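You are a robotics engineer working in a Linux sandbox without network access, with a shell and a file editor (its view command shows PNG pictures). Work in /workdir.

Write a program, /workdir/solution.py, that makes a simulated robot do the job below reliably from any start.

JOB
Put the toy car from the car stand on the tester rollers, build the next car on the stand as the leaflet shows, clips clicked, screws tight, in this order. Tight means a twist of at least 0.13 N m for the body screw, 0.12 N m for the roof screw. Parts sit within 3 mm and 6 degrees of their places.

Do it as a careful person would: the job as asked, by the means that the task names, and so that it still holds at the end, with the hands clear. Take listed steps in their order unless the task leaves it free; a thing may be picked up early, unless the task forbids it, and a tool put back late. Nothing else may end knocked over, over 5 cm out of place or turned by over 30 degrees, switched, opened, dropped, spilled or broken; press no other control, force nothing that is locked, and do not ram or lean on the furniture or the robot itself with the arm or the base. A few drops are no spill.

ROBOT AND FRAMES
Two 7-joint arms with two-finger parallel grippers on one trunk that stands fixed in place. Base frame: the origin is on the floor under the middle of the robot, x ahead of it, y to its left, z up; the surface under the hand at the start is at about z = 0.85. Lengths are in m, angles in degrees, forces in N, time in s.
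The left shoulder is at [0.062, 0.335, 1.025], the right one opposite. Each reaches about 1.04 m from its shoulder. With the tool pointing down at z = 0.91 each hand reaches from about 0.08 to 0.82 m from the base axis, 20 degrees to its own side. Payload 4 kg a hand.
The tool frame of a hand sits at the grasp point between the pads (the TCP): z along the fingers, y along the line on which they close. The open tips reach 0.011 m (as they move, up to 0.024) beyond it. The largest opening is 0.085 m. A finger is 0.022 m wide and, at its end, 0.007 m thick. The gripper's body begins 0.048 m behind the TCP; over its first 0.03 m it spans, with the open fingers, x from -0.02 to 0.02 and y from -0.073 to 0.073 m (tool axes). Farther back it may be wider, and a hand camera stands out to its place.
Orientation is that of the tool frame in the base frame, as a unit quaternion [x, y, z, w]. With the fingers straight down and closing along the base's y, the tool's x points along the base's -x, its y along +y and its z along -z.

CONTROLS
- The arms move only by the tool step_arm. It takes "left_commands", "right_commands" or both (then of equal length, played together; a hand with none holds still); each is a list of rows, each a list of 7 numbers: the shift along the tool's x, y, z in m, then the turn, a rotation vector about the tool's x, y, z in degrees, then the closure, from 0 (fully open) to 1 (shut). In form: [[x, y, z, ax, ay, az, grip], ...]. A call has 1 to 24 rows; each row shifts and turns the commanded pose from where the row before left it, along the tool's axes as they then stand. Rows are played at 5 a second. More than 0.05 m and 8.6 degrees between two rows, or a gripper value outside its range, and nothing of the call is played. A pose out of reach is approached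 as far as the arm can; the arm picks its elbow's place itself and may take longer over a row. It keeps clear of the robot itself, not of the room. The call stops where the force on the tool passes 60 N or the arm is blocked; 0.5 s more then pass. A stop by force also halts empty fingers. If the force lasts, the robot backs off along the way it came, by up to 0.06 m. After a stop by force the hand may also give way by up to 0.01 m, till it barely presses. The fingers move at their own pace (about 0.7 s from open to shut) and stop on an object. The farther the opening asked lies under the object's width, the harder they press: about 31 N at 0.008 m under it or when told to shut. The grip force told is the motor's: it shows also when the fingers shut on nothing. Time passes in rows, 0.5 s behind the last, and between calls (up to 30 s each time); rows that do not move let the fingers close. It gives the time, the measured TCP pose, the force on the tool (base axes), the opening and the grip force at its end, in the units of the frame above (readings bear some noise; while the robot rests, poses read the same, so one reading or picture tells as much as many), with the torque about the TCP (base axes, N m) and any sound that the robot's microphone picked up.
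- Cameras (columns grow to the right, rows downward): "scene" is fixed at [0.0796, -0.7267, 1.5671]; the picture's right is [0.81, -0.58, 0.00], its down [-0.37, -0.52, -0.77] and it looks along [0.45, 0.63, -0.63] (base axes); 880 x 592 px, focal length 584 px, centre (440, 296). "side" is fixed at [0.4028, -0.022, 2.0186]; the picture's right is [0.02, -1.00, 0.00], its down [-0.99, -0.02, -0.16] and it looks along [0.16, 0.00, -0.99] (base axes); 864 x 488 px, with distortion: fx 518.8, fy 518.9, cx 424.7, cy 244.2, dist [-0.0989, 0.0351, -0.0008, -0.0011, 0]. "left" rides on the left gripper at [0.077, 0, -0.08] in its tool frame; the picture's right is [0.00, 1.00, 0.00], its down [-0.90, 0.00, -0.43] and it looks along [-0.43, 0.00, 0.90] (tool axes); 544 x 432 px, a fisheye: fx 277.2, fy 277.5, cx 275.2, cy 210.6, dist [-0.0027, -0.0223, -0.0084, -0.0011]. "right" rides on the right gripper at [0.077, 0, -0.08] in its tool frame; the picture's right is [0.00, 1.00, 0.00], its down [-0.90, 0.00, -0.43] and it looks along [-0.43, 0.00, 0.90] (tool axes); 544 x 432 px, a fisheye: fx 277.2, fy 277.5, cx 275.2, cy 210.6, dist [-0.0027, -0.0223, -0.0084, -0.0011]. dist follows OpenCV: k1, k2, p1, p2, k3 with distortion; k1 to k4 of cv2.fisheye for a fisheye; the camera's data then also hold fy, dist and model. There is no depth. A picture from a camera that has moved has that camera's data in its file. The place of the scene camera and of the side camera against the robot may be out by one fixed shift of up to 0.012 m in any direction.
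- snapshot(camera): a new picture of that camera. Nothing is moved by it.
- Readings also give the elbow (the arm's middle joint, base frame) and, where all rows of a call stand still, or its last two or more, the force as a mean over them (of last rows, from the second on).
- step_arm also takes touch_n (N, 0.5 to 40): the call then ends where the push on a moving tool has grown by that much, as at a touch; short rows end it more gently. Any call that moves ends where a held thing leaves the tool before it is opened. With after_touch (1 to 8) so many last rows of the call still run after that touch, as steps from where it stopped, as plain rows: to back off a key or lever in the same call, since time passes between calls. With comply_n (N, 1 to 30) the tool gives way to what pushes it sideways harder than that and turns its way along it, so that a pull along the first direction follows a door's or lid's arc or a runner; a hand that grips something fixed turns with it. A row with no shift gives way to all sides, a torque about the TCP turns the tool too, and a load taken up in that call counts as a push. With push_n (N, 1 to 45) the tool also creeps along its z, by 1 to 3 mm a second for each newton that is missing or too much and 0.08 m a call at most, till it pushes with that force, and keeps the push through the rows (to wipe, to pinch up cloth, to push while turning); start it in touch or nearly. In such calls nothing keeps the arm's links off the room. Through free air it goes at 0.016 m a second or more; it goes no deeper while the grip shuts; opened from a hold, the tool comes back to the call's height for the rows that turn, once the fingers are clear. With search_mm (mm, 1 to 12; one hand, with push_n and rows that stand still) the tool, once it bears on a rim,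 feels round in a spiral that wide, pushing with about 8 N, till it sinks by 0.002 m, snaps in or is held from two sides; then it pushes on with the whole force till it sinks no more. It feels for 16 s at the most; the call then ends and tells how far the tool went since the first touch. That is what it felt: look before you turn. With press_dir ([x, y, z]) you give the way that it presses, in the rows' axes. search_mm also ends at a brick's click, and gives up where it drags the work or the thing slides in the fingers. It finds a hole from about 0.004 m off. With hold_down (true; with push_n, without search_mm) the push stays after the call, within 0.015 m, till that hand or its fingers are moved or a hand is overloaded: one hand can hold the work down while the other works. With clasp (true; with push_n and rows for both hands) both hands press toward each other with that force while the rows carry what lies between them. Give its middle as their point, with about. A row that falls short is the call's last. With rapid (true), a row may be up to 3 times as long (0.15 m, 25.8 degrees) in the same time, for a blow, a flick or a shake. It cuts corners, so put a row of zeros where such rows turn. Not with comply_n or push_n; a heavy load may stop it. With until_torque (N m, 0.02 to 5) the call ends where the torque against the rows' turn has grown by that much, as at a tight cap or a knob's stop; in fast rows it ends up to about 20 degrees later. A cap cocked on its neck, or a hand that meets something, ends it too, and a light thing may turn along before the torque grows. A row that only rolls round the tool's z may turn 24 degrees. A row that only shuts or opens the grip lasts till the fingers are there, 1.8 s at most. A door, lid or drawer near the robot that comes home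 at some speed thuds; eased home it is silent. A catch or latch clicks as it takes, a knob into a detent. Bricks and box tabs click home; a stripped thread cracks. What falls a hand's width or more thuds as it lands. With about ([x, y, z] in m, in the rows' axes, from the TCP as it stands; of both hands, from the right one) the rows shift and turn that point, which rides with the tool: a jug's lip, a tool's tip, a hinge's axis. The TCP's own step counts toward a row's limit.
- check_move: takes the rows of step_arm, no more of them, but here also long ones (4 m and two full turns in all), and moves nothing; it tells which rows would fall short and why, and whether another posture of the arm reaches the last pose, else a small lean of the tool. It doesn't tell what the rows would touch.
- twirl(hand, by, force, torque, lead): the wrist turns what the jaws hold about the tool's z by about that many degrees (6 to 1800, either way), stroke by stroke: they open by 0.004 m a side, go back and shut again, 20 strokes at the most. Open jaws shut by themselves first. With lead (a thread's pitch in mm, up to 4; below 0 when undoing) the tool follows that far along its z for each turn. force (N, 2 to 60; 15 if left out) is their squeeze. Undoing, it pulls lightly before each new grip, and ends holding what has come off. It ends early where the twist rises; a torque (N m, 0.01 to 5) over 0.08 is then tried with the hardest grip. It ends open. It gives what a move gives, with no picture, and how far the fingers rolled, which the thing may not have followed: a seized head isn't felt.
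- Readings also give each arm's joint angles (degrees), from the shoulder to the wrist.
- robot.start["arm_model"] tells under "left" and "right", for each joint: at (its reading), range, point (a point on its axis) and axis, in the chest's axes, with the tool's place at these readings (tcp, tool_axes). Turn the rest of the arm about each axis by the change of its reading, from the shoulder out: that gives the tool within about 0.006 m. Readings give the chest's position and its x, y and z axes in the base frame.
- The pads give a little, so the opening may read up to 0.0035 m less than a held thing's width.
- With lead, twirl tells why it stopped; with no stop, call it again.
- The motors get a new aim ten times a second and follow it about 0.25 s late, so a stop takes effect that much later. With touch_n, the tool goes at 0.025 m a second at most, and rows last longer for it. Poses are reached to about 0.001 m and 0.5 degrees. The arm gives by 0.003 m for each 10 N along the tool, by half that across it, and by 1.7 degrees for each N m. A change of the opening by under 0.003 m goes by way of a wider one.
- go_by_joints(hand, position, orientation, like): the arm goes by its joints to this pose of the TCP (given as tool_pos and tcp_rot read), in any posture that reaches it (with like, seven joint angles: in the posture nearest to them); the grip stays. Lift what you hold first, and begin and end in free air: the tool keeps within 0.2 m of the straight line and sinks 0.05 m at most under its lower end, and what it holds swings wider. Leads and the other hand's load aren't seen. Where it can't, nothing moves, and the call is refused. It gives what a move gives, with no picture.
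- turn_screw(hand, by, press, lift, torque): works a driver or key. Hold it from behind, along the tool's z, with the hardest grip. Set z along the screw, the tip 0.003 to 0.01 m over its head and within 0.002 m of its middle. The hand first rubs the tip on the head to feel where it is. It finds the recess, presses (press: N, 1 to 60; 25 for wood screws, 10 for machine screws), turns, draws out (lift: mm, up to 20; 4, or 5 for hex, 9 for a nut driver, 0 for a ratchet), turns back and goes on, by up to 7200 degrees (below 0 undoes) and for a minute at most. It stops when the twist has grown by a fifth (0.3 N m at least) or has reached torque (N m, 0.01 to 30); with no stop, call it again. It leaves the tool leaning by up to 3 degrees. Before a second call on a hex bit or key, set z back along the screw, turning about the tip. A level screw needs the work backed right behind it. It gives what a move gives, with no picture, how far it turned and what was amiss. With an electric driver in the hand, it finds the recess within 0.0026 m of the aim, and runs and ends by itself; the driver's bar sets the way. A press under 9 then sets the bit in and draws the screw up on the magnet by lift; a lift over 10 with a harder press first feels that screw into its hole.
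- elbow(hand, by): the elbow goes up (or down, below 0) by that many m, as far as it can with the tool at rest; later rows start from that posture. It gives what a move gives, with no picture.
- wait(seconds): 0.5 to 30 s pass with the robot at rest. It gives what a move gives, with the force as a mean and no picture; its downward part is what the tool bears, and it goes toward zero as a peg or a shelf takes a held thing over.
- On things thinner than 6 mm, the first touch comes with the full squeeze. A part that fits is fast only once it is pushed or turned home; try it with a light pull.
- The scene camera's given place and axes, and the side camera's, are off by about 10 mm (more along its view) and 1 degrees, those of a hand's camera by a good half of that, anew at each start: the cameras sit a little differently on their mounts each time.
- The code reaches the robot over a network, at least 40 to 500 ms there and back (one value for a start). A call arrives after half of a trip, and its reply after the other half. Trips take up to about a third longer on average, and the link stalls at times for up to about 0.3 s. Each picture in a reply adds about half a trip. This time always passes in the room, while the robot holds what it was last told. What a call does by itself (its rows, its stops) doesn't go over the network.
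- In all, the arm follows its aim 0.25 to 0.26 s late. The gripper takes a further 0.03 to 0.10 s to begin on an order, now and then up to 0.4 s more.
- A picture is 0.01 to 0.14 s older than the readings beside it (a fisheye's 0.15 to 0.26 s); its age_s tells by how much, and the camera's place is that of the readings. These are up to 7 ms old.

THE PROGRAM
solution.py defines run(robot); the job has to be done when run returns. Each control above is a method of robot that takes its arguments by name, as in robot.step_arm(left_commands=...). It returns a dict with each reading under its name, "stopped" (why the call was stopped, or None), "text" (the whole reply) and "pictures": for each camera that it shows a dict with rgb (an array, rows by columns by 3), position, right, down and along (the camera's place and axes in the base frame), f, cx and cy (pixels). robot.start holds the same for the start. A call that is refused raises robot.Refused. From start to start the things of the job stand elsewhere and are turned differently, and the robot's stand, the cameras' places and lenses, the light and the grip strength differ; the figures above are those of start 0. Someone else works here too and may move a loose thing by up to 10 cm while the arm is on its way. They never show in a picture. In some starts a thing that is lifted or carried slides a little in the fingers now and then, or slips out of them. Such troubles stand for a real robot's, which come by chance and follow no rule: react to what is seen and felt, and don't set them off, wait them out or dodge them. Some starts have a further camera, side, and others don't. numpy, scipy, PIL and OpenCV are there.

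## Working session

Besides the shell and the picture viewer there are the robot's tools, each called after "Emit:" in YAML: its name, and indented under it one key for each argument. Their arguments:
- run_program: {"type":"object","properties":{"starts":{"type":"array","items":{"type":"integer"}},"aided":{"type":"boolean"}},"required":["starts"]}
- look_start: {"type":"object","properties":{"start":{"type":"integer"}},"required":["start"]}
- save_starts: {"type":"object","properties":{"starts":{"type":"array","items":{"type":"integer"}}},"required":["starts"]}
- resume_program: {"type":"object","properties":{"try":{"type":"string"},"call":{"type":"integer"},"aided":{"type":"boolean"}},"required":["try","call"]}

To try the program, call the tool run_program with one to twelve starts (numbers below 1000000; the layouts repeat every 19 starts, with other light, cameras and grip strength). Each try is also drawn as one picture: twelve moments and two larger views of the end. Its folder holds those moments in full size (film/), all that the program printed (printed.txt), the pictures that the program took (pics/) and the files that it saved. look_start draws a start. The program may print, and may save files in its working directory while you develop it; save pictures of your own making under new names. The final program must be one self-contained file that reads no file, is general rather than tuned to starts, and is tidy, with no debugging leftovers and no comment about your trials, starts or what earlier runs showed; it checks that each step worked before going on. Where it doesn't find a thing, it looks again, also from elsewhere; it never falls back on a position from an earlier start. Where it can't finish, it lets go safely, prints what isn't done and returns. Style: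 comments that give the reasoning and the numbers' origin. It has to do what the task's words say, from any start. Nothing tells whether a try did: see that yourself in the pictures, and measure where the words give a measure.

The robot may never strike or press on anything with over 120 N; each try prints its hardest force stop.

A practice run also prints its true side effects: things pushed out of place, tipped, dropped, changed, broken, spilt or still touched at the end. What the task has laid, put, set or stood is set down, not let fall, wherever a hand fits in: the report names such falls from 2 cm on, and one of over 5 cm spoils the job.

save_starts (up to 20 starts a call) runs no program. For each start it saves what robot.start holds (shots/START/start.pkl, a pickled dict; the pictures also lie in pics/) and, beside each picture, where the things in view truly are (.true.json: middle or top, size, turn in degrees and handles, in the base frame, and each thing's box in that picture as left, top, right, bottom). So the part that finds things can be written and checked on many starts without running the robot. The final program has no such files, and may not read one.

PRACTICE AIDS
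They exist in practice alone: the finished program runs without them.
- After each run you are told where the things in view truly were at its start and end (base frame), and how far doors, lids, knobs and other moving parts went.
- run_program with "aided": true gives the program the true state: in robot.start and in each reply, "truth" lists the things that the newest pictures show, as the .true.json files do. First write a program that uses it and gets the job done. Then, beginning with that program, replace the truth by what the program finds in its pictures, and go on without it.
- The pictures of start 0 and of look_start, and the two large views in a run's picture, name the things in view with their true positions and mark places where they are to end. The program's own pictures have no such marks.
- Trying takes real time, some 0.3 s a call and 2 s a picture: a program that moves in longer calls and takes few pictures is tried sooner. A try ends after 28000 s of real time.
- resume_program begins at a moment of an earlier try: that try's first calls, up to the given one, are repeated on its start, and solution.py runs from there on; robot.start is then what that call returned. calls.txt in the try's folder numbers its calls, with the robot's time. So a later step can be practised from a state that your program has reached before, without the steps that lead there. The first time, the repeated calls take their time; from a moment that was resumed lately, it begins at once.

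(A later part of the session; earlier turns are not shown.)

Emit:
run_program:
  starts: [66,67,68,69,70,71,72,73]
  aided: true

```text
start 66: the program ran to its end; ended at 5868 s after 1385 calls; force stops 0; side effects: none; picture: runs/022_start66/film.png
truly, at the start (base frame, m): toy car middle [0.637, 0.142, 0.915], turned -35.0 degrees; tester rollers top [0.835, -0.165, 0.899], turned -90.0 degrees; chassis middle [0.399, -0.065, 0.878], turned 0.0 degrees; ballast weight middle [0.458, 0.2, 0.858], turned 84.0 degrees; body shell middle [0.491, -0.365, 0.88], turned 0.0 degrees; front axle middle [0.489, -0.16, 0.878], turned 0.0 degrees; motor axle middle [0.489, -0.225, 0.879], turned 0.0 degrees; dashboard middle [0.451, -0.487, 0.867], turned -64.0 degrees; horn unit middle [0.419, -0.193, 0.862], turned -86.0 degrees; bucket seat middle [0.33, -0.452, 0.867], turned -16.0 degrees; bucket seat middle [0.319, -0.108, 0.867], turned -41.0 degrees; roof panel middle [0.399, -0.423, 0.869], turned 0.0 degrees; body screw middle [0.359, -0.224, 0.868], turned -25.0 degrees; body screw middle [0.53, -0.095, 0.868], turned 162.0 degrees; roof screw middle [0.533, 0.01, 0.868], turned -133.0 degrees; motor axle right wheel middle [0.452, -0.221, 0.873], turned to 0.0 degrees (shut 0.0, open 360.0)
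truly, at the end (base frame, m): toy car middle [0.835, -0.164, 0.934], turned -90.0 degrees; tester rollers top [0.835, -0.165, 0.899], turned -90.0 degrees; chassis middle [0.637, 0.144, 0.902], turned -35.0 degrees; ballast weight middle [0.62, 0.12, 0.9], turned -68.0 degrees; body shell middle [0.637, 0.144, 0.916], turned -35.0 degrees; front axle middle [0.609, 0.104, 0.902], turned 145.0 degrees; motor axle middle [0.664, 0.182, 0.903], turned -34.0 degrees; dashboard middle [0.631, 0.136, 0.911], turned -35.0 degrees; horn unit middle [0.637, 0.144, 0.901], turned -35.0 degrees; bucket seat middle [0.637, 0.167, 0.91], turned -35.0 degrees; bucket seat middle [0.659, 0.152, 0.91], turned -35.0 degrees; roof panel middle [0.399, -0.423, 0.869], turned 0.0 degrees; body screw middle [0.675, 0.197, 0.925], turned 64.0 degrees; body screw middle [0.51, -0.07, 0.861], turned -14.0 degrees; roof screw middle [0.531, 0.01, 0.868], turned -133.0 degrees; motor axle left wheel middle [0.697, 0.165, 0.897], turned to 225.9 degrees (shut 0.0, open 360.0)
truly, parts that move: motor axle right wheel turns from 0 (shut) to 360 (open) degrees: 0 at the start, -16.8 to 219 on the way, 219 at the end; rear right wheel turns from 0 (shut) to 360 (open) degrees: -0 at the start, -0 to -0 on the way, -0 at the end; front right wheel turns from 0 (shut) to 360 (open) degrees: -0 at the start, -0 to -0 on the way, -0 at the end; front axle right wheel turns from 0 (shut) to 360 (open) degrees: 0 at the start, -0.2 to 0.6 on the way, 0.6 at the end; front axle left wheel turns from 0 (shut) to 360 (open) degrees: 0 at the start, 0 to 0.1 on the way, 0.1 at the end; front left wheel turns from 0 (shut) to 360 (open) degrees: 0.1 at the start, 0.1 to 0.1 on the way, 0.1 at the end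; direction switch slides from -5 (shut) to 5 (open) mm: -5 at the start, -5 to -5 on the way, -5 at the end; motor axle left wheel turns from 0 (shut) to 360 (open) degrees: -0 at the start, -9.8 to 225.9 on the way, 225.9 at the end
old car: it slipped out of the fingers
horn: it slipped out of the fingers
body: it slipped out of the fingers
body: it did not go in
front body screw: a finger came down on something
front body screw: the fingers did not close on it
front body screw: the fingers did not close on it
front body screw: no hand can get at it
front body screw: no hand can get at it
front body screw: no hand can get at it
front body screw: no hand can get at it
front body screw: no hand can get at it
rear body screw: it did not get tight
rear body screw: it did not get tight
rear body screw: it did not get tight
rear body screw: it did not get tight
rear body screw: it did not get tight
rear body screw: it did not get tight
rear body screw: it did not get tight
rear body screw: it did not get tight
bad ['front body screw', 'rear body screw']

start 67: the program ran to its end; ended at 1424 s after 538 calls; force stops 0; side effects: none; picture: runs/022_start67/film.png
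truly, at the start (base frame, m): toy car middle [0.637, 0.292, 0.915], turned -35.0 degrees; tester rollers top [0.835, -0.015, 0.899], turned -90.0 degrees; chassis middle [0.399, 0.085, 0.878], turned 0.0 degrees; ballast weight middle [0.41, -0.119, 0.862], turned 65.0 degrees; body shell middle [0.491, -0.215, 0.88], turned 0.0 degrees; front axle middle [0.489, -0.01, 0.878], turned 0.0 degrees; motor axle middle [0.489, -0.075, 0.879], turned 0.0 degrees; dashboard middle [0.332, -0.286, 0.867], turned 73.0 degrees; horn unit middle [0.394, -0.043, 0.862], turned -51.0 degrees; bucket seat middle [0.319, -0.087, 0.867], turned -62.0 degrees; bucket seat middle [0.324, -0.18, 0.867], turned -28.0 degrees; roof panel middle [0.399, -0.272, 0.869], turned 0.0 degrees; body screw middle [0.493, 0.278, 0.864], turned -23.0 degrees; body screw middle [0.523, 0.054, 0.868], turned 86.0 degrees; roof screw middle [0.328, 0.119, 0.864], turned 10.0 degrees; direction switch middle [0.666, -0.165, 1.039], slid to -0.005 (shut -0.005, open 0.005)
truly, at the end (base frame, m): toy car middle [0.835, -0.016, 0.934], turned -90.0 degrees; tester rollers top [0.835, -0.015, 0.899], turned -90.0 degrees; chassis middle [0.638, 0.293, 0.902], turned -37.0 degrees; ballast weight middle [0.62, 0.269, 0.9], turned 10.0 degrees; body shell middle [0.639, 0.293, 0.916], turned -38.0 degrees; front axle middle [0.609, 0.254, 0.902], turned 143.0 degrees; motor axle middle [0.667, 0.33, 0.903], turned -37.0 degrees; dashboard middle [0.632, 0.284, 0.91], turned -37.0 degrees; horn unit middle [0.639, 0.293, 0.901], turned -37.0 degrees; bucket seat middle [0.661, 0.3, 0.91], turned -37.0 degrees; bucket seat middle [0.639, 0.316, 0.91], turned -37.0 degrees; roof panel middle [0.649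, 0.306, 0.941], turned -36.0 degrees; body screw middle [0.678, 0.345, 0.925], turned 15.0 degrees; body screw middle [0.62, 0.269, 0.925], turned 171.0 degrees; roof screw middle [0.653, 0.312, 0.942], turned 152.0 degrees; motor axle left wheel middle [0.699, 0.311, 0.897], turned to -0.9 degrees (shut 0.0, open 360.0)
truly, parts that move: direction switch slides from -5 (shut) to 5 (open) mm: -5 at the start, -5 to -5 on the way, -5 at the end; front right wheel turns from 0 (shut) to 360 (open) degrees: -0 at the start, -0 to -0 on the way, -0 at the end; front axle right wheel turns from 0 (shut) to 360 (open) degrees: 0 at the start, -0.2 to 0.7 on the way, 0.3 at the end; motor axle left wheel turns from 0 (shut) to 360 (open) degrees: 0 at the start, -0.9 to 0.1 on the way, -0.9 at the end; motor axle right wheel turns from 0 (shut) to 360 (open) degrees: 0 at the start, -1.1 to 5.7 on the way, 5.6 at the end; front axle left wheel turns from 0 (shut) to 360 (open) degrees: 0 at the start, -0.3 to 0.7 on the way, 0.7 at the end; front left wheel turns from 0 (shut) to 360 (open) degrees: 141.6 at the start, 141.6 to 141.6 on the way, 141.6 at the end; start button slides from 0 (shut) to 3 (open) mm: -0 at the start, -0 to -0 on the way, -0 at the end
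old car: it slipped out of the fingers
ballast ring: it slipped out of the fingers
rear body screw: it slipped out of the fingers
bad []

start 68: the program ran to its end; ended at 2286 s after 862 calls; force stops 0; side effects: none; picture: runs/022_start68/film.png
truly, at the start (base frame, m): toy car middle [0.587, 0.292, 0.915], turned -35.0 degrees; tester rollers top [0.785, -0.015, 0.899], turned -90.0 degrees; chassis middle [0.299, 0.078, 0.876], turned -12.0 degrees; ballast weight middle [0.478, 0.032, 0.862], turned 47.0 degrees; body shell middle [0.441, -0.215, 0.88], turned 0.0 degrees; front axle middle [0.439, -0.01, 0.878], turned 0.0 degrees; motor axle middle [0.439, -0.075, 0.879], turned 0.0 degrees; dashboard middle [0.275, -0.151, 0.867], turned -179.0 degrees; horn unit middle [0.35, -0.215, 0.862], turned -49.0 degrees; bucket seat middle [0.282, -0.218, 0.867], turned 76.0 degrees; bucket seat middle [0.356, -0.335, 0.867], turned 15.0 degrees; roof panel middle [0.349, -0.273, 0.869], turned 0.0 degrees; body screw middle [0.434, 0.021, 0.868], turned -40.0 degrees; body screw middle [0.445, 0.246, 0.864], turned -146.0 degrees; roof screw middle [0.346, 0.228, 0.864], turned -37.0 degrees; bonnet screw middle [0.568, 0.265, 0.923], turned -35.0 degrees
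truly, at the end (base frame, m): toy car middle [0.785, -0.016, 0.934], turned -90.0 degrees; tester rollers top [0.785, -0.015, 0.899], turned -90.0 degrees; chassis middle [0.587, 0.291, 0.902], turned -36.0 degrees; ballast weight middle [0.569, 0.267, 0.9], turned 123.0 degrees; body shell middle [0.587, 0.291, 0.916], turned -36.0 degrees; front axle middle [0.558, 0.251, 0.902], turned 144.0 degrees; motor axle middle [0.615, 0.328, 0.903], turned -35.0 degrees; dashboard middle [0.58, 0.282, 0.91], turned -37.0 degrees; horn unit middle [0.587, 0.291, 0.901], turned 143.0 degrees; bucket seat middle [0.609, 0.298, 0.91], turned -37.0 degrees; bucket seat middle [0.587, 0.314, 0.91], turned -36.0 degrees; roof panel middle [0.598, 0.305, 0.941], turned -37.0 degrees; body screw middle [0.569, 0.267, 0.925], turned -71.0 degrees; body screw middle [0.581, 0.354, 0.857], turned -31.0 degrees; roof screw middle [0.602, 0.31, 0.942], turned 128.0 degrees; motor axle right wheel middle [0.587, 0.353, 0.897], turned to 0.3 degrees (shut 0.0, open 360.0)
truly, parts that move: front right wheel turns from 0 (shut) to 360 (open) degrees: -0 at the start, -0 to -0 on the way, -0 at the end; front axle right wheel turns from 0 (shut) to 360 (open) degrees: 0 at the start, -0.1 to 0 on the way, -0.1 at the end; front axle left wheel turns from 0 (shut) to 360 (open) degrees: 0 at the start, -0.2 to 0 on the way, -0.2 at the end; direction switch slides from -5 (shut) to 5 (open) mm: -5 at the start, -5 to -5 on the way, -5 at the end; motor axle right wheel turns from 0 (shut) to 360 (open) degrees: 0 at the start, 0 to 0.4 on the way, 0.3 at the end; motor axle left wheel turns from 0 (shut) to 360 (open) degrees: 0 at the start, 0 to 0.4 on the way, 0.4 at the end; start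 button slides from 0 (shut) to 3 (open) mm: -0 at the start, -0 to -0 on the way, -0 at the end; top drawer slides from 0 (shut) to 380 (open) mm: 0 at the start, 0 to 0 on the way, 0 at the end
left seat: it slipped out of the fingers
right seat: it slipped out of the fingers
front body screw: it slipped out of the fingers
rear body screw: it slipped out of the fingers
rear body screw: the fingers did not close on it
rear body screw: it was not found
rear body screw: no more surveys
rear body screw: no more surveys
rear body screw: no more surveys
rear body screw: no more surveys
rear body screw: no more surveys
roof: it slipped out of the fingers
roof screw: it slipped out of the fingers
bad ['rear body screw']

start 69: the program ran to its end; ended at 2404 s after 968 calls; force stops 0; side effects: none; picture: runs/022_start69/film.png
truly, at the start (base frame, m): toy car middle [0.637, 0.142, 0.915], turned -35.0 degrees; tester rollers top [0.835, -0.165, 0.899], turned -90.0 degrees; chassis middle [0.399, -0.065, 0.878], turned 0.0 degrees; ballast weight middle [0.321, -0.032, 0.858], turned 32.0 degrees; body shell middle [0.491, -0.365, 0.88], turned 0.0 degrees; front axle middle [0.489, -0.16, 0.878], turned 0.0 degrees; motor axle middle [0.489, -0.225, 0.879], turned 0.0 degrees; dashboard middle [0.318, -0.406, 0.867], turned -64.0 degrees; horn unit middle [0.329, -0.255, 0.858], turned 75.0 degrees; bucket seat middle [0.514, -0.013, 0.871], turned 92.0 degrees; bucket seat middle [0.331, -0.203, 0.867], turned 34.0 degrees; roof panel middle [0.399, -0.423, 0.869], turned 0.0 degrees; body screw middle [0.499, 0.089, 0.864], turned 127.0 degrees; body screw middle [0.463, 0.014, 0.868], turned -88.0 degrees; roof screw middle [0.52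, 0.171, 0.864], turned 69.0 degrees; front right wheel middle [0.579, 0.123, 0.897], turned to -0.0 degrees (shut 0.0, open 360.0)
truly, at the end (base frame, m): toy car middle [0.835, -0.164, 0.934], turned -90.0 degrees; tester rollers top [0.835, -0.165, 0.899], turned -90.0 degrees; chassis middle [0.638, 0.143, 0.902], turned -34.0 degrees; ballast weight middle [0.622, 0.118, 0.9], turned -102.0 degrees; body shell middle [0.639, 0.143, 0.916], turned -34.0 degrees; front axle middle [0.611, 0.102, 0.902], turned -34.0 degrees; motor axle middle [0.426, 0.184, 0.861], turned 1.0 degrees; dashboard middle [0.632, 0.134, 0.91], turned -34.0 degrees; horn unit middle [0.638, 0.143, 0.901], turned 146.0 degrees; bucket seat middle [0.66, 0.151, 0.91], turned -33.0 degrees; bucket seat middle [0.638, 0.166, 0.91], turned -34.0 degrees; roof panel middle [0.399, -0.422, 0.869], turned 0.0 degrees; body screw middle [0.581, 0.147, 0.857], turned -6.0 degrees; body screw middle [0.622, 0.118, 0.925], turned -9.0 degrees; roof screw middle [0.52, 0.171, 0.864], turned 69.0 degrees; front axle right wheel middle [0.581, 0.123, 0.897], turned to -62.5 degrees (shut 0.0, open 360.0)
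truly, parts that move: front right wheel turns from 0 (shut) to 360 (open) degrees: -0 at the start, -0 to -0 on the way, -0 at the end; rear right wheel turns from 0 (shut) to 360 (open) degrees: -0 at the start, -0 to -0 on the way, -0 at the end; front axle right wheel turns from 0 (shut) to 360 (open) degrees: 0 at the start, -64.8 to 0 on the way, -62.5 at the end; front axle left wheel turns from 0 (shut) to 360 (open) degrees: 0 at the start, -14.6 to 0 on the way, -12.8 at the end; front left wheel turns from 0 (shut) to 360 (open) degrees: 0.1 at the start, 0.1 to 0.1 on the way, 0.1 at the end; motor axle right wheel turns from 0 (shut) to 360 (open) degrees: 0 at the start, -172.7 to 1.1 on the way, -172.7 at the end; direction switch slides from -5 (shut) to 5 (open) mm: -5 at the start, -5 to -5 on the way, -5 at the end; motor axle left wheel turns from 0 (shut) to 360 (open) degrees: 0 at the start, -11.7 to 10 on the way, -11.7 at the end
old car: it slipped out of the fingers
motor axle: it slipped out of the fingers
front axle: it slipped out of the fingers
front axle: it is no longer where it was seen
ballast ring: it slipped out of the fingers
left seat: it slipped out of the fingers
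right seat: it slipped out of the fingers
right seat: the fingers did not close on it
right seat: a pose is out of reach
body: it slipped out of the fingers
rear body screw: it slipped out of the fingers
rear body screw: no hand can get at it
rear body screw: no hand can get at it
rear body screw: a finger came down on something
rear body screw: no hand can get at it
rear body screw: no hand can get at it
rear body screw: no hand can get at it
rear body screw: no hand can get at it
bad ['motor axle', 'rear body screw']

start 70: the program ran to its end; ended at 2341 s after 831 calls; force stops 0; side effects: none; picture: runs/022_start70/film.png
truly, at the start (base frame, m): toy car middle [0.637, 0.292, 0.915], turned -35.0 degrees; tester rollers top [0.835, -0.015, 0.899], turned -90.0 degrees; chassis middle [0.399, 0.085, 0.878], turned 0.0 degrees; ballast weight middle [0.437, 0.295, 0.858], turned 51.0 degrees; body shell middle [0.491, -0.215, 0.88], turned 0.0 degrees; front axle middle [0.489, -0.01, 0.878], turned 0.0 degrees; motor axle middle [0.489, -0.075, 0.879], turned 0.0 degrees; dashboard middle [0.315, -0.279, 0.867], turned -92.0 degrees; horn unit middle [0.337, -0.07, 0.858], turned 85.0 degrees; bucket seat middle [0.379, -0.195, 0.871], turned -22.0 degrees; bucket seat middle [0.313, -0.194, 0.867], turned -21.0 degrees; roof panel middle [0.399, -0.273, 0.869], turned 0.0 degrees; body screw middle [0.383, -0.034, 0.868], turned 23.0 degrees; body screw middle [0.532, 0.108, 0.868], turned -113.0 degrees; roof screw middle [0.315, -0.017, 0.864], turned -36.0 degrees; direction switch middle [0.665, -0.165, 1.039], slid to -0.005 (shut -0.005, open 0.005)
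truly, at the end (base frame, m): toy car middle [0.835, -0.015, 0.934], turned -90.0 degrees; tester rollers top [0.835, -0.015, 0.899], turned -90.0 degrees; chassis middle [0.638, 0.292, 0.902], turned -37.0 degrees; ballast weight middle [0.621, 0.268, 0.9], turned -78.0 degrees; body shell middle [0.639, 0.291, 0.916], turned -37.0 degrees; front axle middle [0.609, 0.252, 0.902], turned -37.0 degrees; motor axle middle [0.666, 0.329, 0.903], turned -37.0 degrees; dashboard middle [0.632, 0.283, 0.91], turned -37.0 degrees; horn unit middle [0.638, 0.292, 0.901], turned 143.0 degrees; bucket seat middle [0.66, 0.299, 0.91], turned -36.0 degrees; bucket seat middle [0.639, 0.315, 0.91], turned -37.0 degrees; roof panel middle [0.399, -0.273, 0.869], turned 0.0 degrees; body screw middle [0.62, 0.268, 0.925], turned -118.0 degrees; body screw middle [0.678, 0.344, 0.925], turned -47.0 degrees; roof screw middle [0.315, -0.017, 0.864], turned -36.0 degrees; motor axle left wheel middle [0.698, 0.31, 0.897], turned to -5.7 degrees (shut 0.0, open 360.0)
truly, parts that move: direction switch slides from -5 (shut) to 5 (open) mm: -5 at the start, -5 to -5 on the way, -5 at the end; front right wheel turns from 0 (shut) to 360 (open) degrees: -0 at the start, -0 to -0 on the way, -0 at the end; front axle right wheel turns from 0 (shut) to 360 (open) degrees: 0 at the start, -10.9 to 159.7 on the way, 159.6 at the end; motor axle left wheel turns from 0 (shut) to 360 (open) degrees: 0 at the start, -5.7 to 0.1 on the way, -5.7 at the end; motor axle right wheel turns from 0 (shut) to 360 (open) degrees: 0 at the start, -0.6 to 1.4 on the way, -0.6 at the end; front axle left wheel turns from 0 (shut) to 360 (open) degrees: 0 at the start, -84 to 0 on the way, -70.9 at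 the end; top drawer slides from 0 (shut) to 380 (open) mm: 0 at the start, 0 to 0 on the way, 0 at the end
motor axle: it slipped out of the fingers
front axle: it slipped out of the fingers
front axle: it is no longer where it was seen
front axle: it is no longer where it was seen
right seat: it slipped out of the fingers
dashboard: it slipped out of the fingers
body: it slipped out of the fingers
front body screw: it slipped out of the fingers
front body screw: the fingers did not close on it
front body screw: the fingers did not close on it
bad []

start 71: the program ran to its end; ended at 1872 s after 712 calls; force stops 0; side effects: none; picture: runs/022_start71/film.png
truly, at the start (base frame, m): toy car middle [0.637, 0.292, 0.915], turned -35.0 degrees; tester rollers top [0.835, -0.015, 0.899], turned -90.0 degrees; chassis middle [0.402, 0.21, 0.873], turned 3.0 degrees; ballast weight middle [0.392, -0.139, 0.862], turned -23.0 degrees; body shell middle [0.491, -0.215, 0.88], turned 0.0 degrees; front axle middle [0.489, -0.01, 0.878], turned 0.0 degrees; motor axle middle [0.489, -0.075, 0.879], turned 0.0 degrees; dashboard middle [0.404, -0.347, 0.867], turned -137.0 degrees; horn unit middle [0.472, 0.204, 0.858], turned -143.0 degrees; bucket seat middle [0.376, -0.097, 0.871], turned -46.0 degrees; bucket seat middle [0.333, 0.042, 0.867], turned -17.0 degrees; roof panel middle [0.399, -0.273, 0.869], turned 0.0 degrees; body screw middle [0.342, 0.007, 0.864], turned 145.0 degrees; body screw middle [0.33, -0.134, 0.864], turned 168.0 degrees; roof screw middle [0.548, 0.01, 0.864], turned -172.0 degrees; motor axle right wheel middle [0.452, -0.071, 0.873], turned to 0.0 degrees (shut 0.0, open 360.0)
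truly, at the end (base frame, m): toy car middle [0.835, -0.015, 0.934], turned -90.0 degrees; tester rollers top [0.835, -0.015, 0.899], turned -90.0 degrees; chassis middle [0.637, 0.291, 0.902], turned -37.0 degrees; ballast weight middle [0.619, 0.267, 0.9], turned 87.0 degrees; body shell middle [0.638, 0.291, 0.916], turned -37.0 degrees; front axle middle [0.549, 0.167, 0.868], turned 101.0 degrees; motor axle middle [0.665, 0.328, 0.903], turned -37.0 degrees; dashboard middle [0.631, 0.282, 0.911], turned -37.0 degrees; horn unit middle [0.638, 0.291, 0.901], turned 143.0 degrees; bucket seat middle [0.638, 0.314, 0.91], turned -37.0 degrees; bucket seat middle [0.659, 0.298, 0.91], turned -37.0 degrees; roof panel middle [0.648, 0.305, 0.941], turned -37.0 degrees; body screw middle [0.677, 0.343, 0.925], turned 35.0 degrees; body screw middle [0.619, 0.267, 0.925], turned -102.0 degrees; roof screw middle [0.652, 0.31, 0.942], turned 3.0 degrees; motor axle right wheel middle [0.639, 0.354, 0.897], turned to 1.9 degrees (shut 0.0, open 360.0)
truly, parts that move: motor axle right wheel turns from 0 (shut) to 360 (open) degrees: 0 at the start, 0 to 1.9 on the way, 1.9 at the end; front right wheel turns from 0 (shut) to 360 (open) degrees: -0 at the start, -0 to -0 on the way, -0 at the end; front axle right wheel turns from 0 (shut) to 360 (open) degrees: 0 at the start, 0 to 31.8 on the way, 31.8 at the end; motor axle left wheel turns from 0 (shut) to 360 (open) degrees: 0 at the start, 0 to 1.8 on the way, 1.8 at the end; front axle left wheel turns from 0 (shut) to 360 (open) degrees: 0 at the start, -4.1 to 7.7 on the way, 7.7 at the end; direction switch slides from -5 (shut) to 5 (open) mm: -5 at the start, -5 to -5 on the way, -5 at the end; top drawer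 slides from 0 (shut) to 380 (open) mm: 0 at the start, 0 to 0 on the way, 0 at the end; start button slides from 0 (shut) to 3 (open) mm: -0 at the start, -0 to -0 on the way, -0 at the end
old car: it slipped out of the fingers
chassis: it slipped out of the fingers
front axle: it slipped out of the fingers
front axle: no hand can get at it
front axle: it is no longer where it was seen
front axle: no hand can get at it
front axle: no hand can get at it
front axle: no hand can get at it
front axle: no hand can get at it
front axle: no hand can get at it
horn: it slipped out of the fingers
left seat: it slipped out of the fingers
body: it slipped out of the fingers
bad ['front axle']

start 72: the program ran to its end; ended at 2241 s after 747 calls; force stops 0; side effects: none; picture: runs/022_start72/film.png
truly, at the start (base frame, m): toy car middle [0.587, 0.192, 0.915], turned -35.0 degrees; tester rollers top [0.785, -0.115, 0.899], turned -90.0 degrees; chassis middle [0.357, 0.053, 0.878], turned -25.0 degrees; ballast weight middle [0.334, -0.265, 0.862], turned -28.0 degrees; body shell middle [0.441, -0.315, 0.88], turned 0.0 degrees; front axle middle [0.439, -0.11, 0.878], turned 0.0 degrees; motor axle middle [0.439, -0.175, 0.879], turned 0.0 degrees; dashboard middle [0.336, -0.211, 0.871], turned 77.0 degrees; horn unit middle [0.26, -0.114, 0.858], turned -74.0 degrees; bucket seat middle [0.326, -0.127, 0.871], turned 159.0 degrees; bucket seat middle [0.27, -0.433, 0.867], turned 160.0 degrees; roof panel middle [0.349, -0.372, 0.869], turned 0.0 degrees; body screw middle [0.5, 0.046, 0.864], turned 36.0 degrees; body screw middle [0.374, -0.169, 0.868], turned 59.0 degrees; roof screw middle [0.479, -0.042, 0.868], turned -114.0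 degrees; bonnet screw middle [0.568, 0.165, 0.923], turned -35.0 degrees
truly, at the end (base frame, m): toy car middle [0.785, -0.114, 0.934], turned -90.0 degrees; tester rollers top [0.785, -0.115, 0.899], turned -90.0 degrees; chassis middle [0.587, 0.193, 0.902], turned -34.0 degrees; ballast weight middle [0.571, 0.169, 0.9], turned 0.0 degrees; body shell middle [0.588, 0.193, 0.916], turned -35.0 degrees; front axle middle [0.559, 0.152, 0.902], turned 145.0 degrees; motor axle middle [0.614, 0.232, 0.903], turned -35.0 degrees; dashboard middle [0.581, 0.184, 0.91], turned -35.0 degrees; horn unit middle [0.587, 0.193, 0.901], turned -35.0 degrees; bucket seat middle [0.587, 0.216, 0.91], turned -34.0 degrees; bucket seat middle [0.609, 0.201, 0.91], turned -35.0 degrees; roof panel middle [0.598, 0.207, 0.941], turned -34.0 degrees; body screw middle [0.57, 0.168, 0.925], turned -22.0 degrees; body screw middle [0.624, 0.247, 0.925], turned 167.0 degrees; roof screw middle [0.602, 0.213, 0.942], turned 45.0 degrees; motor axle left wheel middle [0.646, 0.214, 0.897], turned to -122.2 degrees (shut 0.0, open 360.0)
truly, parts that move: front right wheel turns from 0 (shut) to 360 (open) degrees: -0 at the start, -0 to -0 on the way, -0 at the end; front axle left wheel turns from 0 (shut) to 360 (open) degrees: 0 at the start, -2.1 to 0.2 on the way, -2.1 at the end; front axle right wheel turns from 0 (shut) to 360 (open) degrees: 0 at the start, -1.7 to 0 on the way, -1.7 at the end; direction switch slides from -5 (shut) to 5 (open) mm: -5 at the start, -5 to -5 on the way, -5 at the end; motor axle right wheel turns from 0 (shut) to 360 (open) degrees: 0 at the start, -119.5 to 0 on the way, -110.2 at the end; start button slides from 0 (shut) to 3 (open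) mm: -0 at the start, -0 to -0 on the way, -0 at the end; motor axle left wheel turns from 0 (shut) to 360 (open) degrees: -0 at the start, -124.7 to -0 on the way, -122.2 at the end; stop button slides from 0 (shut) to 3 (open) mm: -0 at the start, -0 to -0 on the way, -0 at the end
motor axle: it slipped out of the fingers
front axle: it slipped out of the fingers
ballast ring: it slipped out of the fingers
ballast ring: it was not found
body: it slipped out of the fingers
front body screw: it slipped out of the fingers
bad []

start 73: the program ran to its end; ended at 2265 s after 890 calls; force stops 0; side effects: none; picture: runs/022_start73/film.png
truly, at the start (base frame, m): toy car middle [0.587, 0.192, 0.915], turned -35.0 degrees; tester rollers top [0.785, -0.115, 0.899], turned -90.0 degrees; chassis middle [0.349, -0.015, 0.878], turned 0.0 degrees; ballast weight middle [0.337, -0.176, 0.862], turned 51.0 degrees; body shell middle [0.441, -0.315, 0.88], turned 0.0 degrees; front axle middle [0.439, -0.11, 0.878], turned 0.0 degrees; motor axle middle [0.439, -0.175, 0.879], turned 0.0 degrees; dashboard middle [0.365, -0.253, 0.871], turned -26.0 degrees; horn unit middle [0.284, -0.245, 0.858], turned -124.0 degrees; bucket seat middle [0.463, -0.019, 0.871], turned -102.0 degrees; bucket seat middle [0.263, -0.41, 0.867], turned -108.0 degrees; roof panel middle [0.349, -0.373, 0.869], turned 0.0 degrees; body screw middle [0.496, -0.088, 0.864], turned -107.0 degrees; body screw middle [0.266, 0.05, 0.864], turned -164.0 degrees; roof screw middle [0.464, 0.179, 0.864], turned 38.0 degrees; direction switch middle [0.615, -0.265, 1.039], slid to -0.005 (shut -0.005, open 0.005)
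truly, at the end (base frame, m): toy car middle [0.785, -0.114, 0.934], turned -90.0 degrees; tester rollers top [0.785, -0.115, 0.899], turned -90.0 degrees; chassis middle [0.587, 0.191, 0.902], turned -37.0 degrees; ballast weight middle [0.569, 0.168, 0.9], turned -49.0 degrees; body shell middle [0.587, 0.191, 0.916], turned -38.0 degrees; front axle middle [0.558, 0.152, 0.902], turned 143.0 degrees; motor axle middle [0.471, -0.076, 0.864], turned 3.0 degrees; dashboard middle [0.581, 0.183, 0.91], turned -38.0 degrees; horn unit middle [0.588, 0.192, 0.901], turned -38.0 degrees; bucket seat middle [0.61, 0.198, 0.91], turned -37.0 degrees; bucket seat middle [0.588, 0.214, 0.91], turned -37.0 degrees; roof panel middle [0.598, 0.205, 0.941], turned -37.0 degrees; body screw middle [0.57, 0.168, 0.925], turned -108.0 degrees; body screw middle [0.497, 0.231, 0.864], turned 105.0 degrees; roof screw middle [0.602, 0.21, 0.942], turned -150.0 degrees; front axle left wheel middle [0.528, 0.174, 0.897], turned to -2.1 degrees (shut 0.0, open 360.0)
truly, parts that move: direction switch slides from -5 (shut) to 5 (open) mm: -5 at the start, -5 to -5 on the way, -5 at the end; front right wheel turns from 0 (shut) to 360 (open) degrees: -0 at the start, -0 to -0 on the way, -0 at the end; front axle left wheel turns from 0 (shut) to 360 (open) degrees: 0 at the start, -2.1 to 0 on the way, -2.1 at the end; front axle right wheel turns from 0 (shut) to 360 (open) degrees: 0 at the start, -0.5 to 0 on the way, -0.5 at the end; motor axle right wheel turns from 0 (shut) to 360 (open) degrees: 0 at the start, -303.4 to 0 on the way, -303.4 at the end; start button slides from 0 (shut) to 3 (open) mm: -0 at the start, -0 to -0 on the way, -0 at the end; motor axle left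 wheel turns from 0 (shut) to 360 (open) degrees: -0 at the start, -173.6 to -0 on the way, -146 at the end; top drawer slides from 0 (shut) to 380 (open) mm: 0 at the start, 0 to 0 on the way, 0 at the end
motor axle: it slipped out of the fingers
motor axle: no hand can get at it
motor axle: no hand can get at it
motor axle: no hand can get at it
motor axle: no hand can get at it
motor axle: no hand can get at it
motor axle: a finger came down on something
motor axle: no hand can get at it
dashboard: it slipped out of the fingers
body: it slipped out of the fingers
front body screw: the fingers did not close on it
front body screw: it is no longer where it was seen
rear body screw: it is no longer where it was seen
rear body screw: the fingers did not close on it
rear body screw: a finger came down on something
rear body screw: the fingers did not close on it
rear body screw: it is not to be seen in its place
rear body screw: the fingers did not close on it
roof: it slipped out of the fingers
bad ['motor axle', 'rear body screw']
```

```bash
cd /workdir; for s in 66 67 68 69 70 71 72 73; do echo $s $(grep -h "^END" runs/022_start$s/log.txt) $(stat -c %y runs/022_start$s/log.txt | cut -c12-19); done; grep -h "^==" runs/022_start66/log.txt; grep -h "^==" runs/022_start67/log.txt; grep -c ERROR runs/022_*/log.txt; uptime
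```

```text
66 END ['front body screw', 'rear body screw'] 5868.0 s real 20491 rss 357 14:23:14
67 END [] 1424.2 s real 2629 rss 368 09:23:48
68 END ['rear body screw'] 2285.6 s real 3973 rss 381 09:46:19
69 END ['motor axle', 'rear body screw'] 2404.4 s real 4120 rss 376 09:48:45
70 END [] 2340.6 s real 3917 rss 379 09:47:01
71 END ['front axle'] 1871.3 s real 3344 rss 374 09:37:31
72 END [] 2240.0 s real 3936 rss 394 09:45:41
73 END ['motor axle', 'rear body screw'] 2264.8 s real 3871 rss 379 09:46:15
== old car at #0 0s real 0
== chassis at #97 246s real 539
== motor axle at #120 301s real 631
== front axle at #145 361s real 733
== horn at #167 412s real 825
== ballast ring at #211 506s real 988
== left seat at #241 569s real 1104
== right seat at #260 610s real 1180
== dashboard at #300 706s real 1346
== body at #323 762s real 1442
== front body screw at #475 1116s real 2034
== rear body screw at #598 1429s real 2484
== old car at #0 0s real 0
== chassis at #109 263s real 550
== motor axle at #132 317s real 641
== front axle at #154 364s real 734
== horn at #175 411s real 818
== ballast ring at #198 462s real 911
== left seat at #244 557s real 1077
== right seat at #267 606s real 1165
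== dashboard at #290 657s real 1254
== body at #314 712s real 1347
== front body screw at #338 768s real 1446
== rear body screw at #392 970s real 1827
== roof at #460 1188s real 2215
== roof screw at #490 1258s real 2326
== centring at #538 1424s real 2629
runs/022_start66/log.txt:0
runs/022_start67/log.txt:0
runs/022_start68/log.txt:0
runs/022_start69/log.txt:0
runs/022_start70/log.txt:0
runs/022_start71/log.txt:0
runs/022_start72/log.txt:0
runs/022_start73/log.txt:0
 15:01:01 up 19:53,  0 users,  load average: 0.00, 0.00, 0.00
```

```bash
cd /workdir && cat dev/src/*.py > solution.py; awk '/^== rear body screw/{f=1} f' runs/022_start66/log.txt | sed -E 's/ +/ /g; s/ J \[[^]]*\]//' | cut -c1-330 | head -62
```

```text
== rear body screw at #598 1429s real 2484
#599 1432s l [ 362.5 -231.3 935. ] y64.0 [12.7 -6.5] F [-0.3, 0.2, -0.3] Tz 0.03 w 60.5 0.1 
#600 snap
#601 1437s l [ 367.3 -220.9 948.6] y-125.8 [-11.8 5.3] F [-0.3, -0.4, 0.3] Tz 0.03 w 60.5 0.0 
#602 1439s l [ 367.8 -219.7 934.9] y-115.8 [-13.4 6.2] F [-0.3, 1.0, 0.2] Tz -0.03 w 60.5 0.0 
#603 snap
 FIND front body screw (0, 4) 0.69 [ 357.8 -224.3 853. ] y-1.4
 STUDY rear body screw 0.69 [ 357.8 -224.3 853. ] y-1.4 from [-1.3 -0.2 -0.3] y-4.7 n2 <true-est [0.2 0.3 0.9] y-23 t0>
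 PLAN left g0 c2.4 final
#604 1446s l [ 363.6 -226.1 924.3] y119.5 [-0.4 -0. ] F [0.3, -0.8, 0.0] Tz 0.0 w 27.4 0.1 
#605 snap
 FIT confirm front body screw q0.78 moved [-0.2 -0.1 -0. ] r[ 0. -0. 0.3] <true-est [0.5 0.2 1. ] y-53 t0>
 COL confirm 0.86
 FIT confirm front body screw q0.74 moved [-0.1 -0. -0.1] r[-0. -0. -0.] <true-est [0.4 0.2 1. ] y-53 t0>
#606 1449s l [ 363.4 -226.4 911.7] y119.6 [-0.2 -0.3] F [-0.2, 0.1, 0.6] Tz -0.01 w 27.4 0.0 
#607 1452s l [ 359.3 -224.7 910. ] y118.9 [-0.4 0.1] F [0.8, 0.0, -0.1] Tz -0.04 w 27.4 0.1 
#608 1454s l [ 358.1 -224.2 908.9] y118.7 [-0.1 -0.1] F [-0.4, -0.6, 0.0] Tz 0.03 w 27.4 0.1 
#609 1456s l {'touch_n': 5} [ 357.4 -225.2 894.4] y118.7 [-0.1 -0.1] F [0.5, 0.7, 0.6] Tz -0.01 w 27.4 0.0 
#610 1457s l [ 357.4 -225.2 894.5] y118.7 [-0.1 -0.1] F [0.4, -0.5, 1.1] Tz -0.01 w 15.0 35.1 
 ROUTE rear body screw lift 24 low [26, 26, 24, 28, 24, 24, 28, 27, 24, 35, 55, 75, 95, 105, 105, 92]
#611 1459s l [ 357.7 -224.9 918.3] y118.7 [-0.1 -0.1] F [0.1, 0.6, -0.3] Tz 0.0 w 15.0 34.9 <true-est [0.7 0.1 1.2] y-53 t2> 
#612 1464s l [662. 189.4 994.9] y-154.6 [-0. 0.1] F [0.0, 0.2, -0.1] Tz -0.02 w 15.0 35.0 <true-est [0.1 0.4 0.6] y-52 t2> 
#613 1466s l [672.3 196. 984.1] y-152.6 [-0.1 -0.1] F [0.4, -1.2, 0.4] Tz -0.01 w 15.0 34.9 <true-est [ 0.2 -0.3 0.4] y-52 t2> 
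#614 snap
 HOLD <true-est [ 0.2 -0.2 0.4] y-52 t2>
 TRACK n1 moved [0.9 1.5] 0.2 <true-est [-0.8 -1.4 0.3] y0 t0>
#615 1469s l [674. 196.8 972.9] y-152.1 [ 0. -0.] F [-0.3, 0.5, 0.7] Tz 0.02 w 15.0 34.6 <true-est [ 0.2 -0.7 0.6] y-53 t2> 
#616 1472s l [674.1 198.4 972.9] y-152.2 [ 0. -0.] F [0.1, -0.2, -0.3] Tz 0.02 w 15.0 35.6 <true-est [0.2 0.6 0.6] y-53 t2> 
#617 1474s l [673.8 198.4 973.2] y-152.6 [0.1 0. ] F [0.1, -0.5, -1.1] Tz -0.01 w 15.0 34.4 <true-est [-0. 0.3 1.3] y-52 t2> 
#618 1476s l {'touch_n': 4} [675. 197.7 967.9] y-152.6 [0.1 0. ] F [-0.5, 0.3, 1.2] Tz 0.0 w 14.8 35.0 <true-est [0.7 0.2 0.6] y-52 t2> TOUCH
 PRESS rear body screw False [ 0.7 0.5 11.6] 
#619 1477s l [674.7 198. 971.9] y-152.6 [0.1 0. ] F [-0.4, 0.4, -0.6] Tz -0.02 w 14.8 35.7 <true-est [0.3 0. 0.6] y-52 t2> 
#620 1480s l [673.7 196.9 972.1] y-152.1 [0.1 0. ] F [0.0, 0.1, 0.0] Tz 0.0 w 14.8 34.8 <true-est [ 0.4 -0. 0.4] y-53 t2> 
#621 1482s l [674.6 198.4 972.8] y-152.5 [-0.2 0.1] F [-0.1, -0.7, 0.1] Tz 0.01 w 14.8 34.7 <true-est [0. 0.1 0.7] y-53 t1> 
#622 1485s l [672.8 198.2 971.8] y-152.2 [ 0.2 -0.3] F [1.2, 0.5, 0.1] Tz 0.03 w 14.8 34.8 <true-est [-0.3 -0.5 0.7] y-53 t1> 
#623 1489s l {'touch_n': 4} [674. 197.2 956.4] y-152.2 [ 0.1 -0.4] F [0.1, 0.1, 0.4] Tz -0.02 w 14.8 34.8 <true-est [0.3 0.6 1.1] y-52 t0> TOUCH
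 PRESS rear body screw True [ 0.4 -0.2 0.1] 
#624 1490s l [674. 197.2 956.6] y-152.2 [ 0.1 -0.4] F [0.1, 0.3, 0.7] Tz 0.0 w 20.1 0.1 
#625 1492s l [ 673.9 196.7 1001. ] y-152.2 [ 0.1 -0.4] F [0.0, 0.9, 0.3] Tz -0.01 w 20.1 0.1 
#626 snap
 FIT check_place front body screw q0.87 moved [-0.6 -0.1 -0. ] r[-0. -0. 0.] <true-est [-0. -0.1 0.2] y-52 t0>
 COL check_place 0.89
 TRACK n1 moved [-0.5 -0. ] -1.0 <true-est [-1.4 0.4 0.3] y0 t0>
#627 1494s l [674.4 196.3 976.8] y-123.3 [-0.1 0.1] F [-0.1, 0.1, -0.1] Tz 0.0 w 26.5 0.0 
#628 1497s l [673.6 196.7 970.4] y-123.3 [-0.1 0.1] F [-0.1, -0.3, -0.7] Tz -0.01 w 26.5 0.1 
#629 1500s l [674.4 197.6 971.3] y-122.9 [-0.1 0.1] F [0.2, -0.5, -0.7] Tz 0.0 w 26.5 0.1 
#630 1502s l [674.1 196.7 971.7] y-123.5 [-0.1 -0.1] F [-0.4, 0.6, 0.1] Tz -0.03 w 26.5 0.1 
#631 1504s l {'touch_n': 5} [674.5 196.7 957.7] y-123.5 [-0.1 0.1] F [-0.4, 0.5, -0.1] Tz -0.02 w 26.5 0.0 
#632 1506s l [674. 196.5 957.6] y-78.2 [ 0.1 -0.2] F [-1.2, 0.1, 0.2] Tz -0.01 w 20.5 0.1 
#633 1514s l {'until_torque': 0.08} [674.3 196.5 956.6] y-78.4 [-0.1 -0.3] F [-0.5, 0.1, -0.6] Tz 0.0 w 20.0 0.0 
#634 1522s l {'until_torque': 0.08} [673.9 196.5 956.9] y-78.2 [ 0.3 -0.1] F [0.5, -0.9, -0.4] Tz 0.02 w 20.0 0.1 
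#635 1531s l {'until_torque': 0.08} [674.8 196.6 957.1] y-78.0 [ 0.1 -0.1] F [0.6, 0.1, 0.1] Tz 0.02 w 20.0 0.0 
#636 1539s l {'until_torque': 0.08} [674.4 197.5 957.1] y-78.2 [ 0.1 -0.1] F [0.5, 0.1, -0.2] Tz 0.0 w 20.0 0.1 
#637 1547s l {'until_torque': 0.08} [675.1 195.9 957.3] y-78.2 [ 0.1 -0.1] F [-0.1, -0.6, 0.3] Tz -0.03 w 20.0 0.0 
#638 1555s l {'until_torque': 0.08} [674.7 197.1 957.6] y-78.2 [ 0. -0.2] F [0.4, -0.1, 0.1] Tz -0.01 w 20.0 0.1 
#639 1564s l {'until_torque': 0.08} [675.6 196.6 957. ] y-78.2 [ 0.1 -0.1] F [-0.5, 0.4, 0.9] Tz 0.0 w 20.0 0.0 
#640 1572s l {'until_torque': 0.08} [674.8 196. 957. ] y-78.2 [ 0.3 -0.1] F [-0.4, 0.7, 0.8] Tz 0.0 w 20.0 0.1 
#641 1580s l {'until_torque': 0.08} [674.7 196.5 957.5] y-78.1 [ 0.2 -0.1] F [-0.7, -0.2, 0.5] Tz 0.0 w 20.0 0.1 
#642 1588s l {'until_torque': 0.08} [674.8 196.5 958.1] y-78.2 [ 0.3 -0.1] F [1.0, -0.6, -0.1] Tz -0.03 w 19.5 0.1 
#643 1596s l {'until_torque': 0.08} [674.9 196.4 957. ] y-78.1 [ 0.3 -0.1] F [-0.6, 0.9, 0.6] Tz 0.06 w 19.5 0.1 
#644 1604s l {'until_torque': 0.08} [675. 196.4 957.8] y-78.2 [ 0.3 -0.1] F [-0.1, -0.6, -0.7] Tz 0.04 w 19.5 0.1 
#645 1608s l {'until_torque': 0.08} [675.3 197.3 957.5] y-161.8 [ 0.3 -0.3] F [0.3, 0.6, -0.2] Tz 0.09 w 14.6 13.5 stopped in row 6 (left hand): the torque grew by the amount asked; the commanded pose is now the measured one
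```

```bash
cd /workdir && awk '/^== front body screw/{f=1} /^== roof/{f=0} f' runs/022_start73/log.txt | grep -E "^(==|  (STUDY|PLAN|TROUBLE|DROP|FIT confirm|COL confirm|PRESS|FIT check))" | sed -E 's/ +/ /g' | cut -c1-220; grep -h "  CAR" runs/02[02]_*/log.txt
```

```text
== front body screw at #469 1127s real 2028
 STUDY front body screw 0.33 [ 479.1 -106.9 888.2] y103.1 t133.9 from [-15.3 -19.6 38.9] y106.7 t133.9 n2 <true-est [ 2.5 -3.8 17.6] y138 t29>
 PLAN left g16 c26.5 RELAY [426.3 153.8 857.5] y0.0 t90.0
 FIT confirm front body screw q0.43 moved [-0.6 0.9 0.7] r[ 0.7 -0.1 0. ] <true-est [-0.1 -5.2 16.9] y96 t29>
 COL confirm 0.81
 FIT confirm front body screw q0.42 moved [-0.1 0. 0.1] r[-0.5 -0.6 -0.1] <true-est [-0.4 -4.7 17.4] y98 t29>
 TROUBLE the fingers did not close on it
 STUDY front body screw 0.68 [504.2 -98.8 852.6] y-99.9 t42.1 from [ -4.8 -12. 42.4] y32.3 t152.9 n3 <true-est [ 0.1 0.2 -0.3] y-56 t43>
 PLAN right g5 c19.7 RELAY [476.3 131.3 849.8] y45.0
 FIT confirm front body screw q0.94 moved [-0.5 -0.1 -0.2] r[ 0.1 0.8 -0.4] <true-est [ 0.3 -0. -0.1] y99 t43>
 COL confirm 0.20
 TROUBLE it is no longer where it was seen
 STUDY front body screw 0.59 [504. -99.6 852.6] y-100.9 t41.9 from [0.9 0. 0. ] y-0.2 t2.2 n3 <true-est [-0.2 0.2 -0.3] y-55 t43>
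 PLAN right g5 c19.5 RELAY [476.3 131.3 849.8] y45.0
 FIT confirm front body screw q0.92 moved [-0.3 -0.2 -0.3] r[-0.5 -0.3 0.2] <true-est [ 0.5 -0. 0. ] y101 t43>
 COL confirm 0.18
 FIT confirm front body screw q0.67 moved [-0.1 -0.3 0.1] r[-1.1 -0.6 0.2] <true-est [ 0.2 0.1 -0.4] y101 t43>
 STUDY front body screw 0.68 [476.7 132.1 849.7] y-2.5 from [0.5 0.9 0.2] y-47.7 n3 <true-est [ 0.4 -0.1 0.2] y144 t0>
 PLAN left g0 c3.6 final
 FIT confirm front body screw q0.76 moved [-0.2 0.1 -0. ] r[ 0. -0. 0.1] <true-est [ 0.1 -0.4 0.3] y68 t0>
 COL confirm 0.89
 FIT confirm front body screw q0.72 moved [-0.1 0. -0.1] r[-0. -0. 0.2] <true-est [ 0.1 -0.4 0.3] y68 t0>
 PRESS front body screw True [ 0.5 -0.6 0.5] 
 FIT check_place front body screw q0.90 moved [-0.4 0.5 -0. ] r[-0. 0. 0.1] <true-est [0.1 0.3 0.1] y69 t0>
== rear body screw at #589 1500s real 2630
 STUDY rear body screw 0.67 [265.7 49.6 850. ] y2.9 from [-0.2 -0.3 0.2] y0.4 n2 <true-est [ 0.3 0.4 -0.1] y-167 t0>
 PLAN left g0 c2.4 final
 FIT confirm front body screw q0.33 moved [-0.5 -1.9 -0. ] r[ 0. -0. 0.1] <true-est [33.7 24.9 -7.1] y133 t90>
 COL confirm 0.00
 TROUBLE it is no longer where it was seen
 STUDY rear body screw 0.65 [284.4 100.6 857.3] y148.8 t90.0 from [21.2 50. 7.3] y145.9 t90.0 n3 <true-est [-0. 0.3 -0.1] y17 t90>
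 PLAN right g13 c22.1 RELAY [326.3 153.8 857.5] y15.0 t90.0
 FIT confirm front body screw q0.73 moved [-0.1 -0. 0. ] r[ 0.1 -0.1 0.1] <true-est [-0. -0.3 -0.2] y180 t90>
 COL confirm 0.89
 FIT confirm front body screw q0.72 moved [-0. 0. 0.] r[ 0.1 -0.1 0.1] <true-est [-0.1 -0.3 -0.2] y179 t90>
 TROUBLE the fingers did not close on it
 STUDY rear body screw 0.51 [273.1 77.4 835.2] y31.0 t15.6 from [-1.5 22.8 25.2] y-131.8 t98.6 n3 <true-est [5.6 5.3 9.8] y136 t90>
 PLAN left g0 c2.9 final
 FIT confirm front body screw q0.55 moved [-0.4 -0.8 0.2] r[-0.1 0.2 0.9] <true-est [ 7.8 -1.5 9.7] y75 t90>
 COL confirm 0.83
 FIT confirm front body screw q0.54 moved [ 0. -0. -0.] r[-0. 0.1 0.3] <true-est [ 7.4 -2.1 9.8] y76 t90>
 TROUBLE a finger came down on something
 STUDY rear body screw 0.52 [273.7 55.9 857.3] y-6.4 t89.4 from [-16.1 -17.7 19.5] y-49.4 t80.8 n3 <true-est [-0. 0.6 16.9] y174 t90>
 PLAN right g18 c23.5 RELAY [326.3 153.8 857.5] y-30.0 t90.0
 FIT confirm front body screw q0.76 moved [-0.4 -0. -0.2] r[0.3 2. 0.1] <true-est [-0.1 -0.5 17. ] y-0 t90>
 COL confirm 0.89
 FIT confirm front body screw q0.62 moved [-0.2 -0.1 0. ] r[-0.8 1.2 0.5] <true-est [-0.1 -0.7 16.8] y0 t90>
 TROUBLE the fingers did not close on it
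 STUDY rear body screw 0.51 [290.5 77.1 837.5] y-13.9 t23.8 from [13.7 18.4 24.4] y-31.1 t89.8 n3 <true-est [-0.8 7. 7.5] y-178 t90>
 PLAN left g2 c25.7 final
 FIT confirm front body screw q0.45 moved [-0.6 -0.6 -0.3] r[ 0.1 0.2 -0.5] <true-est [ 7.5 -0.4 7.8] y77 t90>
 COL confirm 0.79
 FIT confirm front body screw q0.48 moved [-0.2 0. -0.1] r[-0. -0.2 0.4] <true-est [ 7.1 -1.2 7.5] y76 t90>
 PRESS rear body screw True [-0.9 -0.2 -4.4] 
 FIT check_place front body screw q0.30 moved [-0.3 -0.3 -0. ] r[-0. 0. 0.] <true-est [-38.8 -42.9 -71.9] y-59 t90>
 TROUBLE it is not to be seen in its place
 STUDY rear body screw 0.00 [631.4 248.9 914.5] y144.5 from [-4.9 -3.8 -0.3] y-0.9 n3 <true-est [-33.6 -40. -71.6] y-59 t90>
 STUDY rear body screw 0.66 [696.5 261.1 858.2] y-92.1 t91.7 from [ 0.2 1.5 -0.3] y-10.5 t2.0 n3 <true-est [ 0.1 -0.8 0.5] y178 t90>
 PLAN left g13 c21.6 RELAY [506.3 228.8 857.5] y150.0 t90.0
 FIT confirm front body screw q0.79 moved [ 0.1 -0.1 -0. ] r[-0.8 -0.3 0.1] <true-est [-0.4 -0.6 0.5] y151 t90>
 COL confirm 0.68
 FIT confirm front body screw q0.74 moved [ 0. -0. -0.] r[-0.2 -0. 0.3] <true-est [-0.3 -0.7 0.5] y150 t90>
 TROUBLE the fingers did not close on it
 STUDY rear body screw 0.40 [694.5 253.7 852.4] y83.3 t90.0 from [ 7.3 -6. 1.7] y176.5 t2.0 n3 <true-est [ 3.3 -4.5 -1.3] y1 t90>
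 PLAN left g13 c22.4 RELAY [506.3 228.8 857.5] y150.0 t90.0
 FIT confirm front body screw q0.80 moved [-0.8 0.5 1.3] r[ 1.1 -0.2 -0. ] <true-est [ 0.3 5. -2.6] y149 t90>
 COL confirm 0.67
 FIT confirm front body screw q0.55 moved [-0.2 0.5 -0.1] r[-0.7 0.4 -0.1] <true-est [-0.3 5.1 -1.1] y149 t90>
 STUDY rear body screw 0.66 [502.8 228.2 857.5] y-166.4 t90.7 from [ 0.2 5.1 -2. ] y44.6 t1.3 n3 <true-est [-0. -0.3 -0.3] y-15 t90>
 PLAN left g7 c11.6 RELAY [496.3 231.3 849.8] y-60.0
 FIT confirm front body screw q0.80 moved [ 0. -0.3 -1. ] r[0.2 1.1 0.1] <true-est [0.2 0.4 0.7] y90 t90>
 COL confirm 0.89
 FIT confirm front body screw q0.73 moved [-0. -0.1 -0. ] r[ 0.5 -0.4 0.2] <true-est [ 0.3 0.2 -0.3] y90 t90>
  CAR [ 0.5 -1.3  0. ] y-2.8
  CAR True [ 0.5 -1.3  0. ] y-2.8 stand [637.  291.4 887.3] y-35.2
  CAR [ 1.4 -1.5  0. ] y-1.5
  CAR True [0.6 0.1 0. ] y-0.1 stand [587.2 191.8 887.3] y-34.8
  CAR [ 0.2 -1.5 -0. ] y-2.2
  CAR True [ 0.3 -0.3 -0. ] y-0.3 stand [586.9 191.3 887.3] y-35.1
  CAR [ 1.6 -1.3 -0. ] y-1.5
  CAR True [ 0.3  0.  -0. ] y0.0 stand [587.5 242.  887.3] y-34.8
  CAR [0.6 1.7 0. ] y-3.6
  CAR True [0.2 0.9 0. ] y-0.2 stand [586.8 191.2 887.3] y-35.1
  CAR [ 1.   1.1 -0.1] y-2.6
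  CAR True [ 1.   1.1 -0.1] y-2.6 stand [637.1 291.9 887.3] y-35.0
  CAR [ 0.5 -1.1 -0.1] y-1.5
  CAR True [ 0.5 -1.1 -0.1] y-1.5 stand [587.1 291.9 887.3] y-35.2
  CAR [ 0.8 -1.   0. ] y-2.3
  CAR True [ 0.8 -1.   0. ] y-2.3 stand [637.2 291.6 887.3] y-34.9
  CAR [ 1.7  1.4 -0.1] y-1.7
  CAR True [ 0.1  0.4 -0.1] y0.0 stand [587.  192.1 887.3] y-34.9
  CAR [ 0.8 -1.2 -0. ] y-2.2
  CAR True [ 0.8 -1.2 -0. ] y-2.2 stand [586.9 191.9 887.3] y-35.0
```

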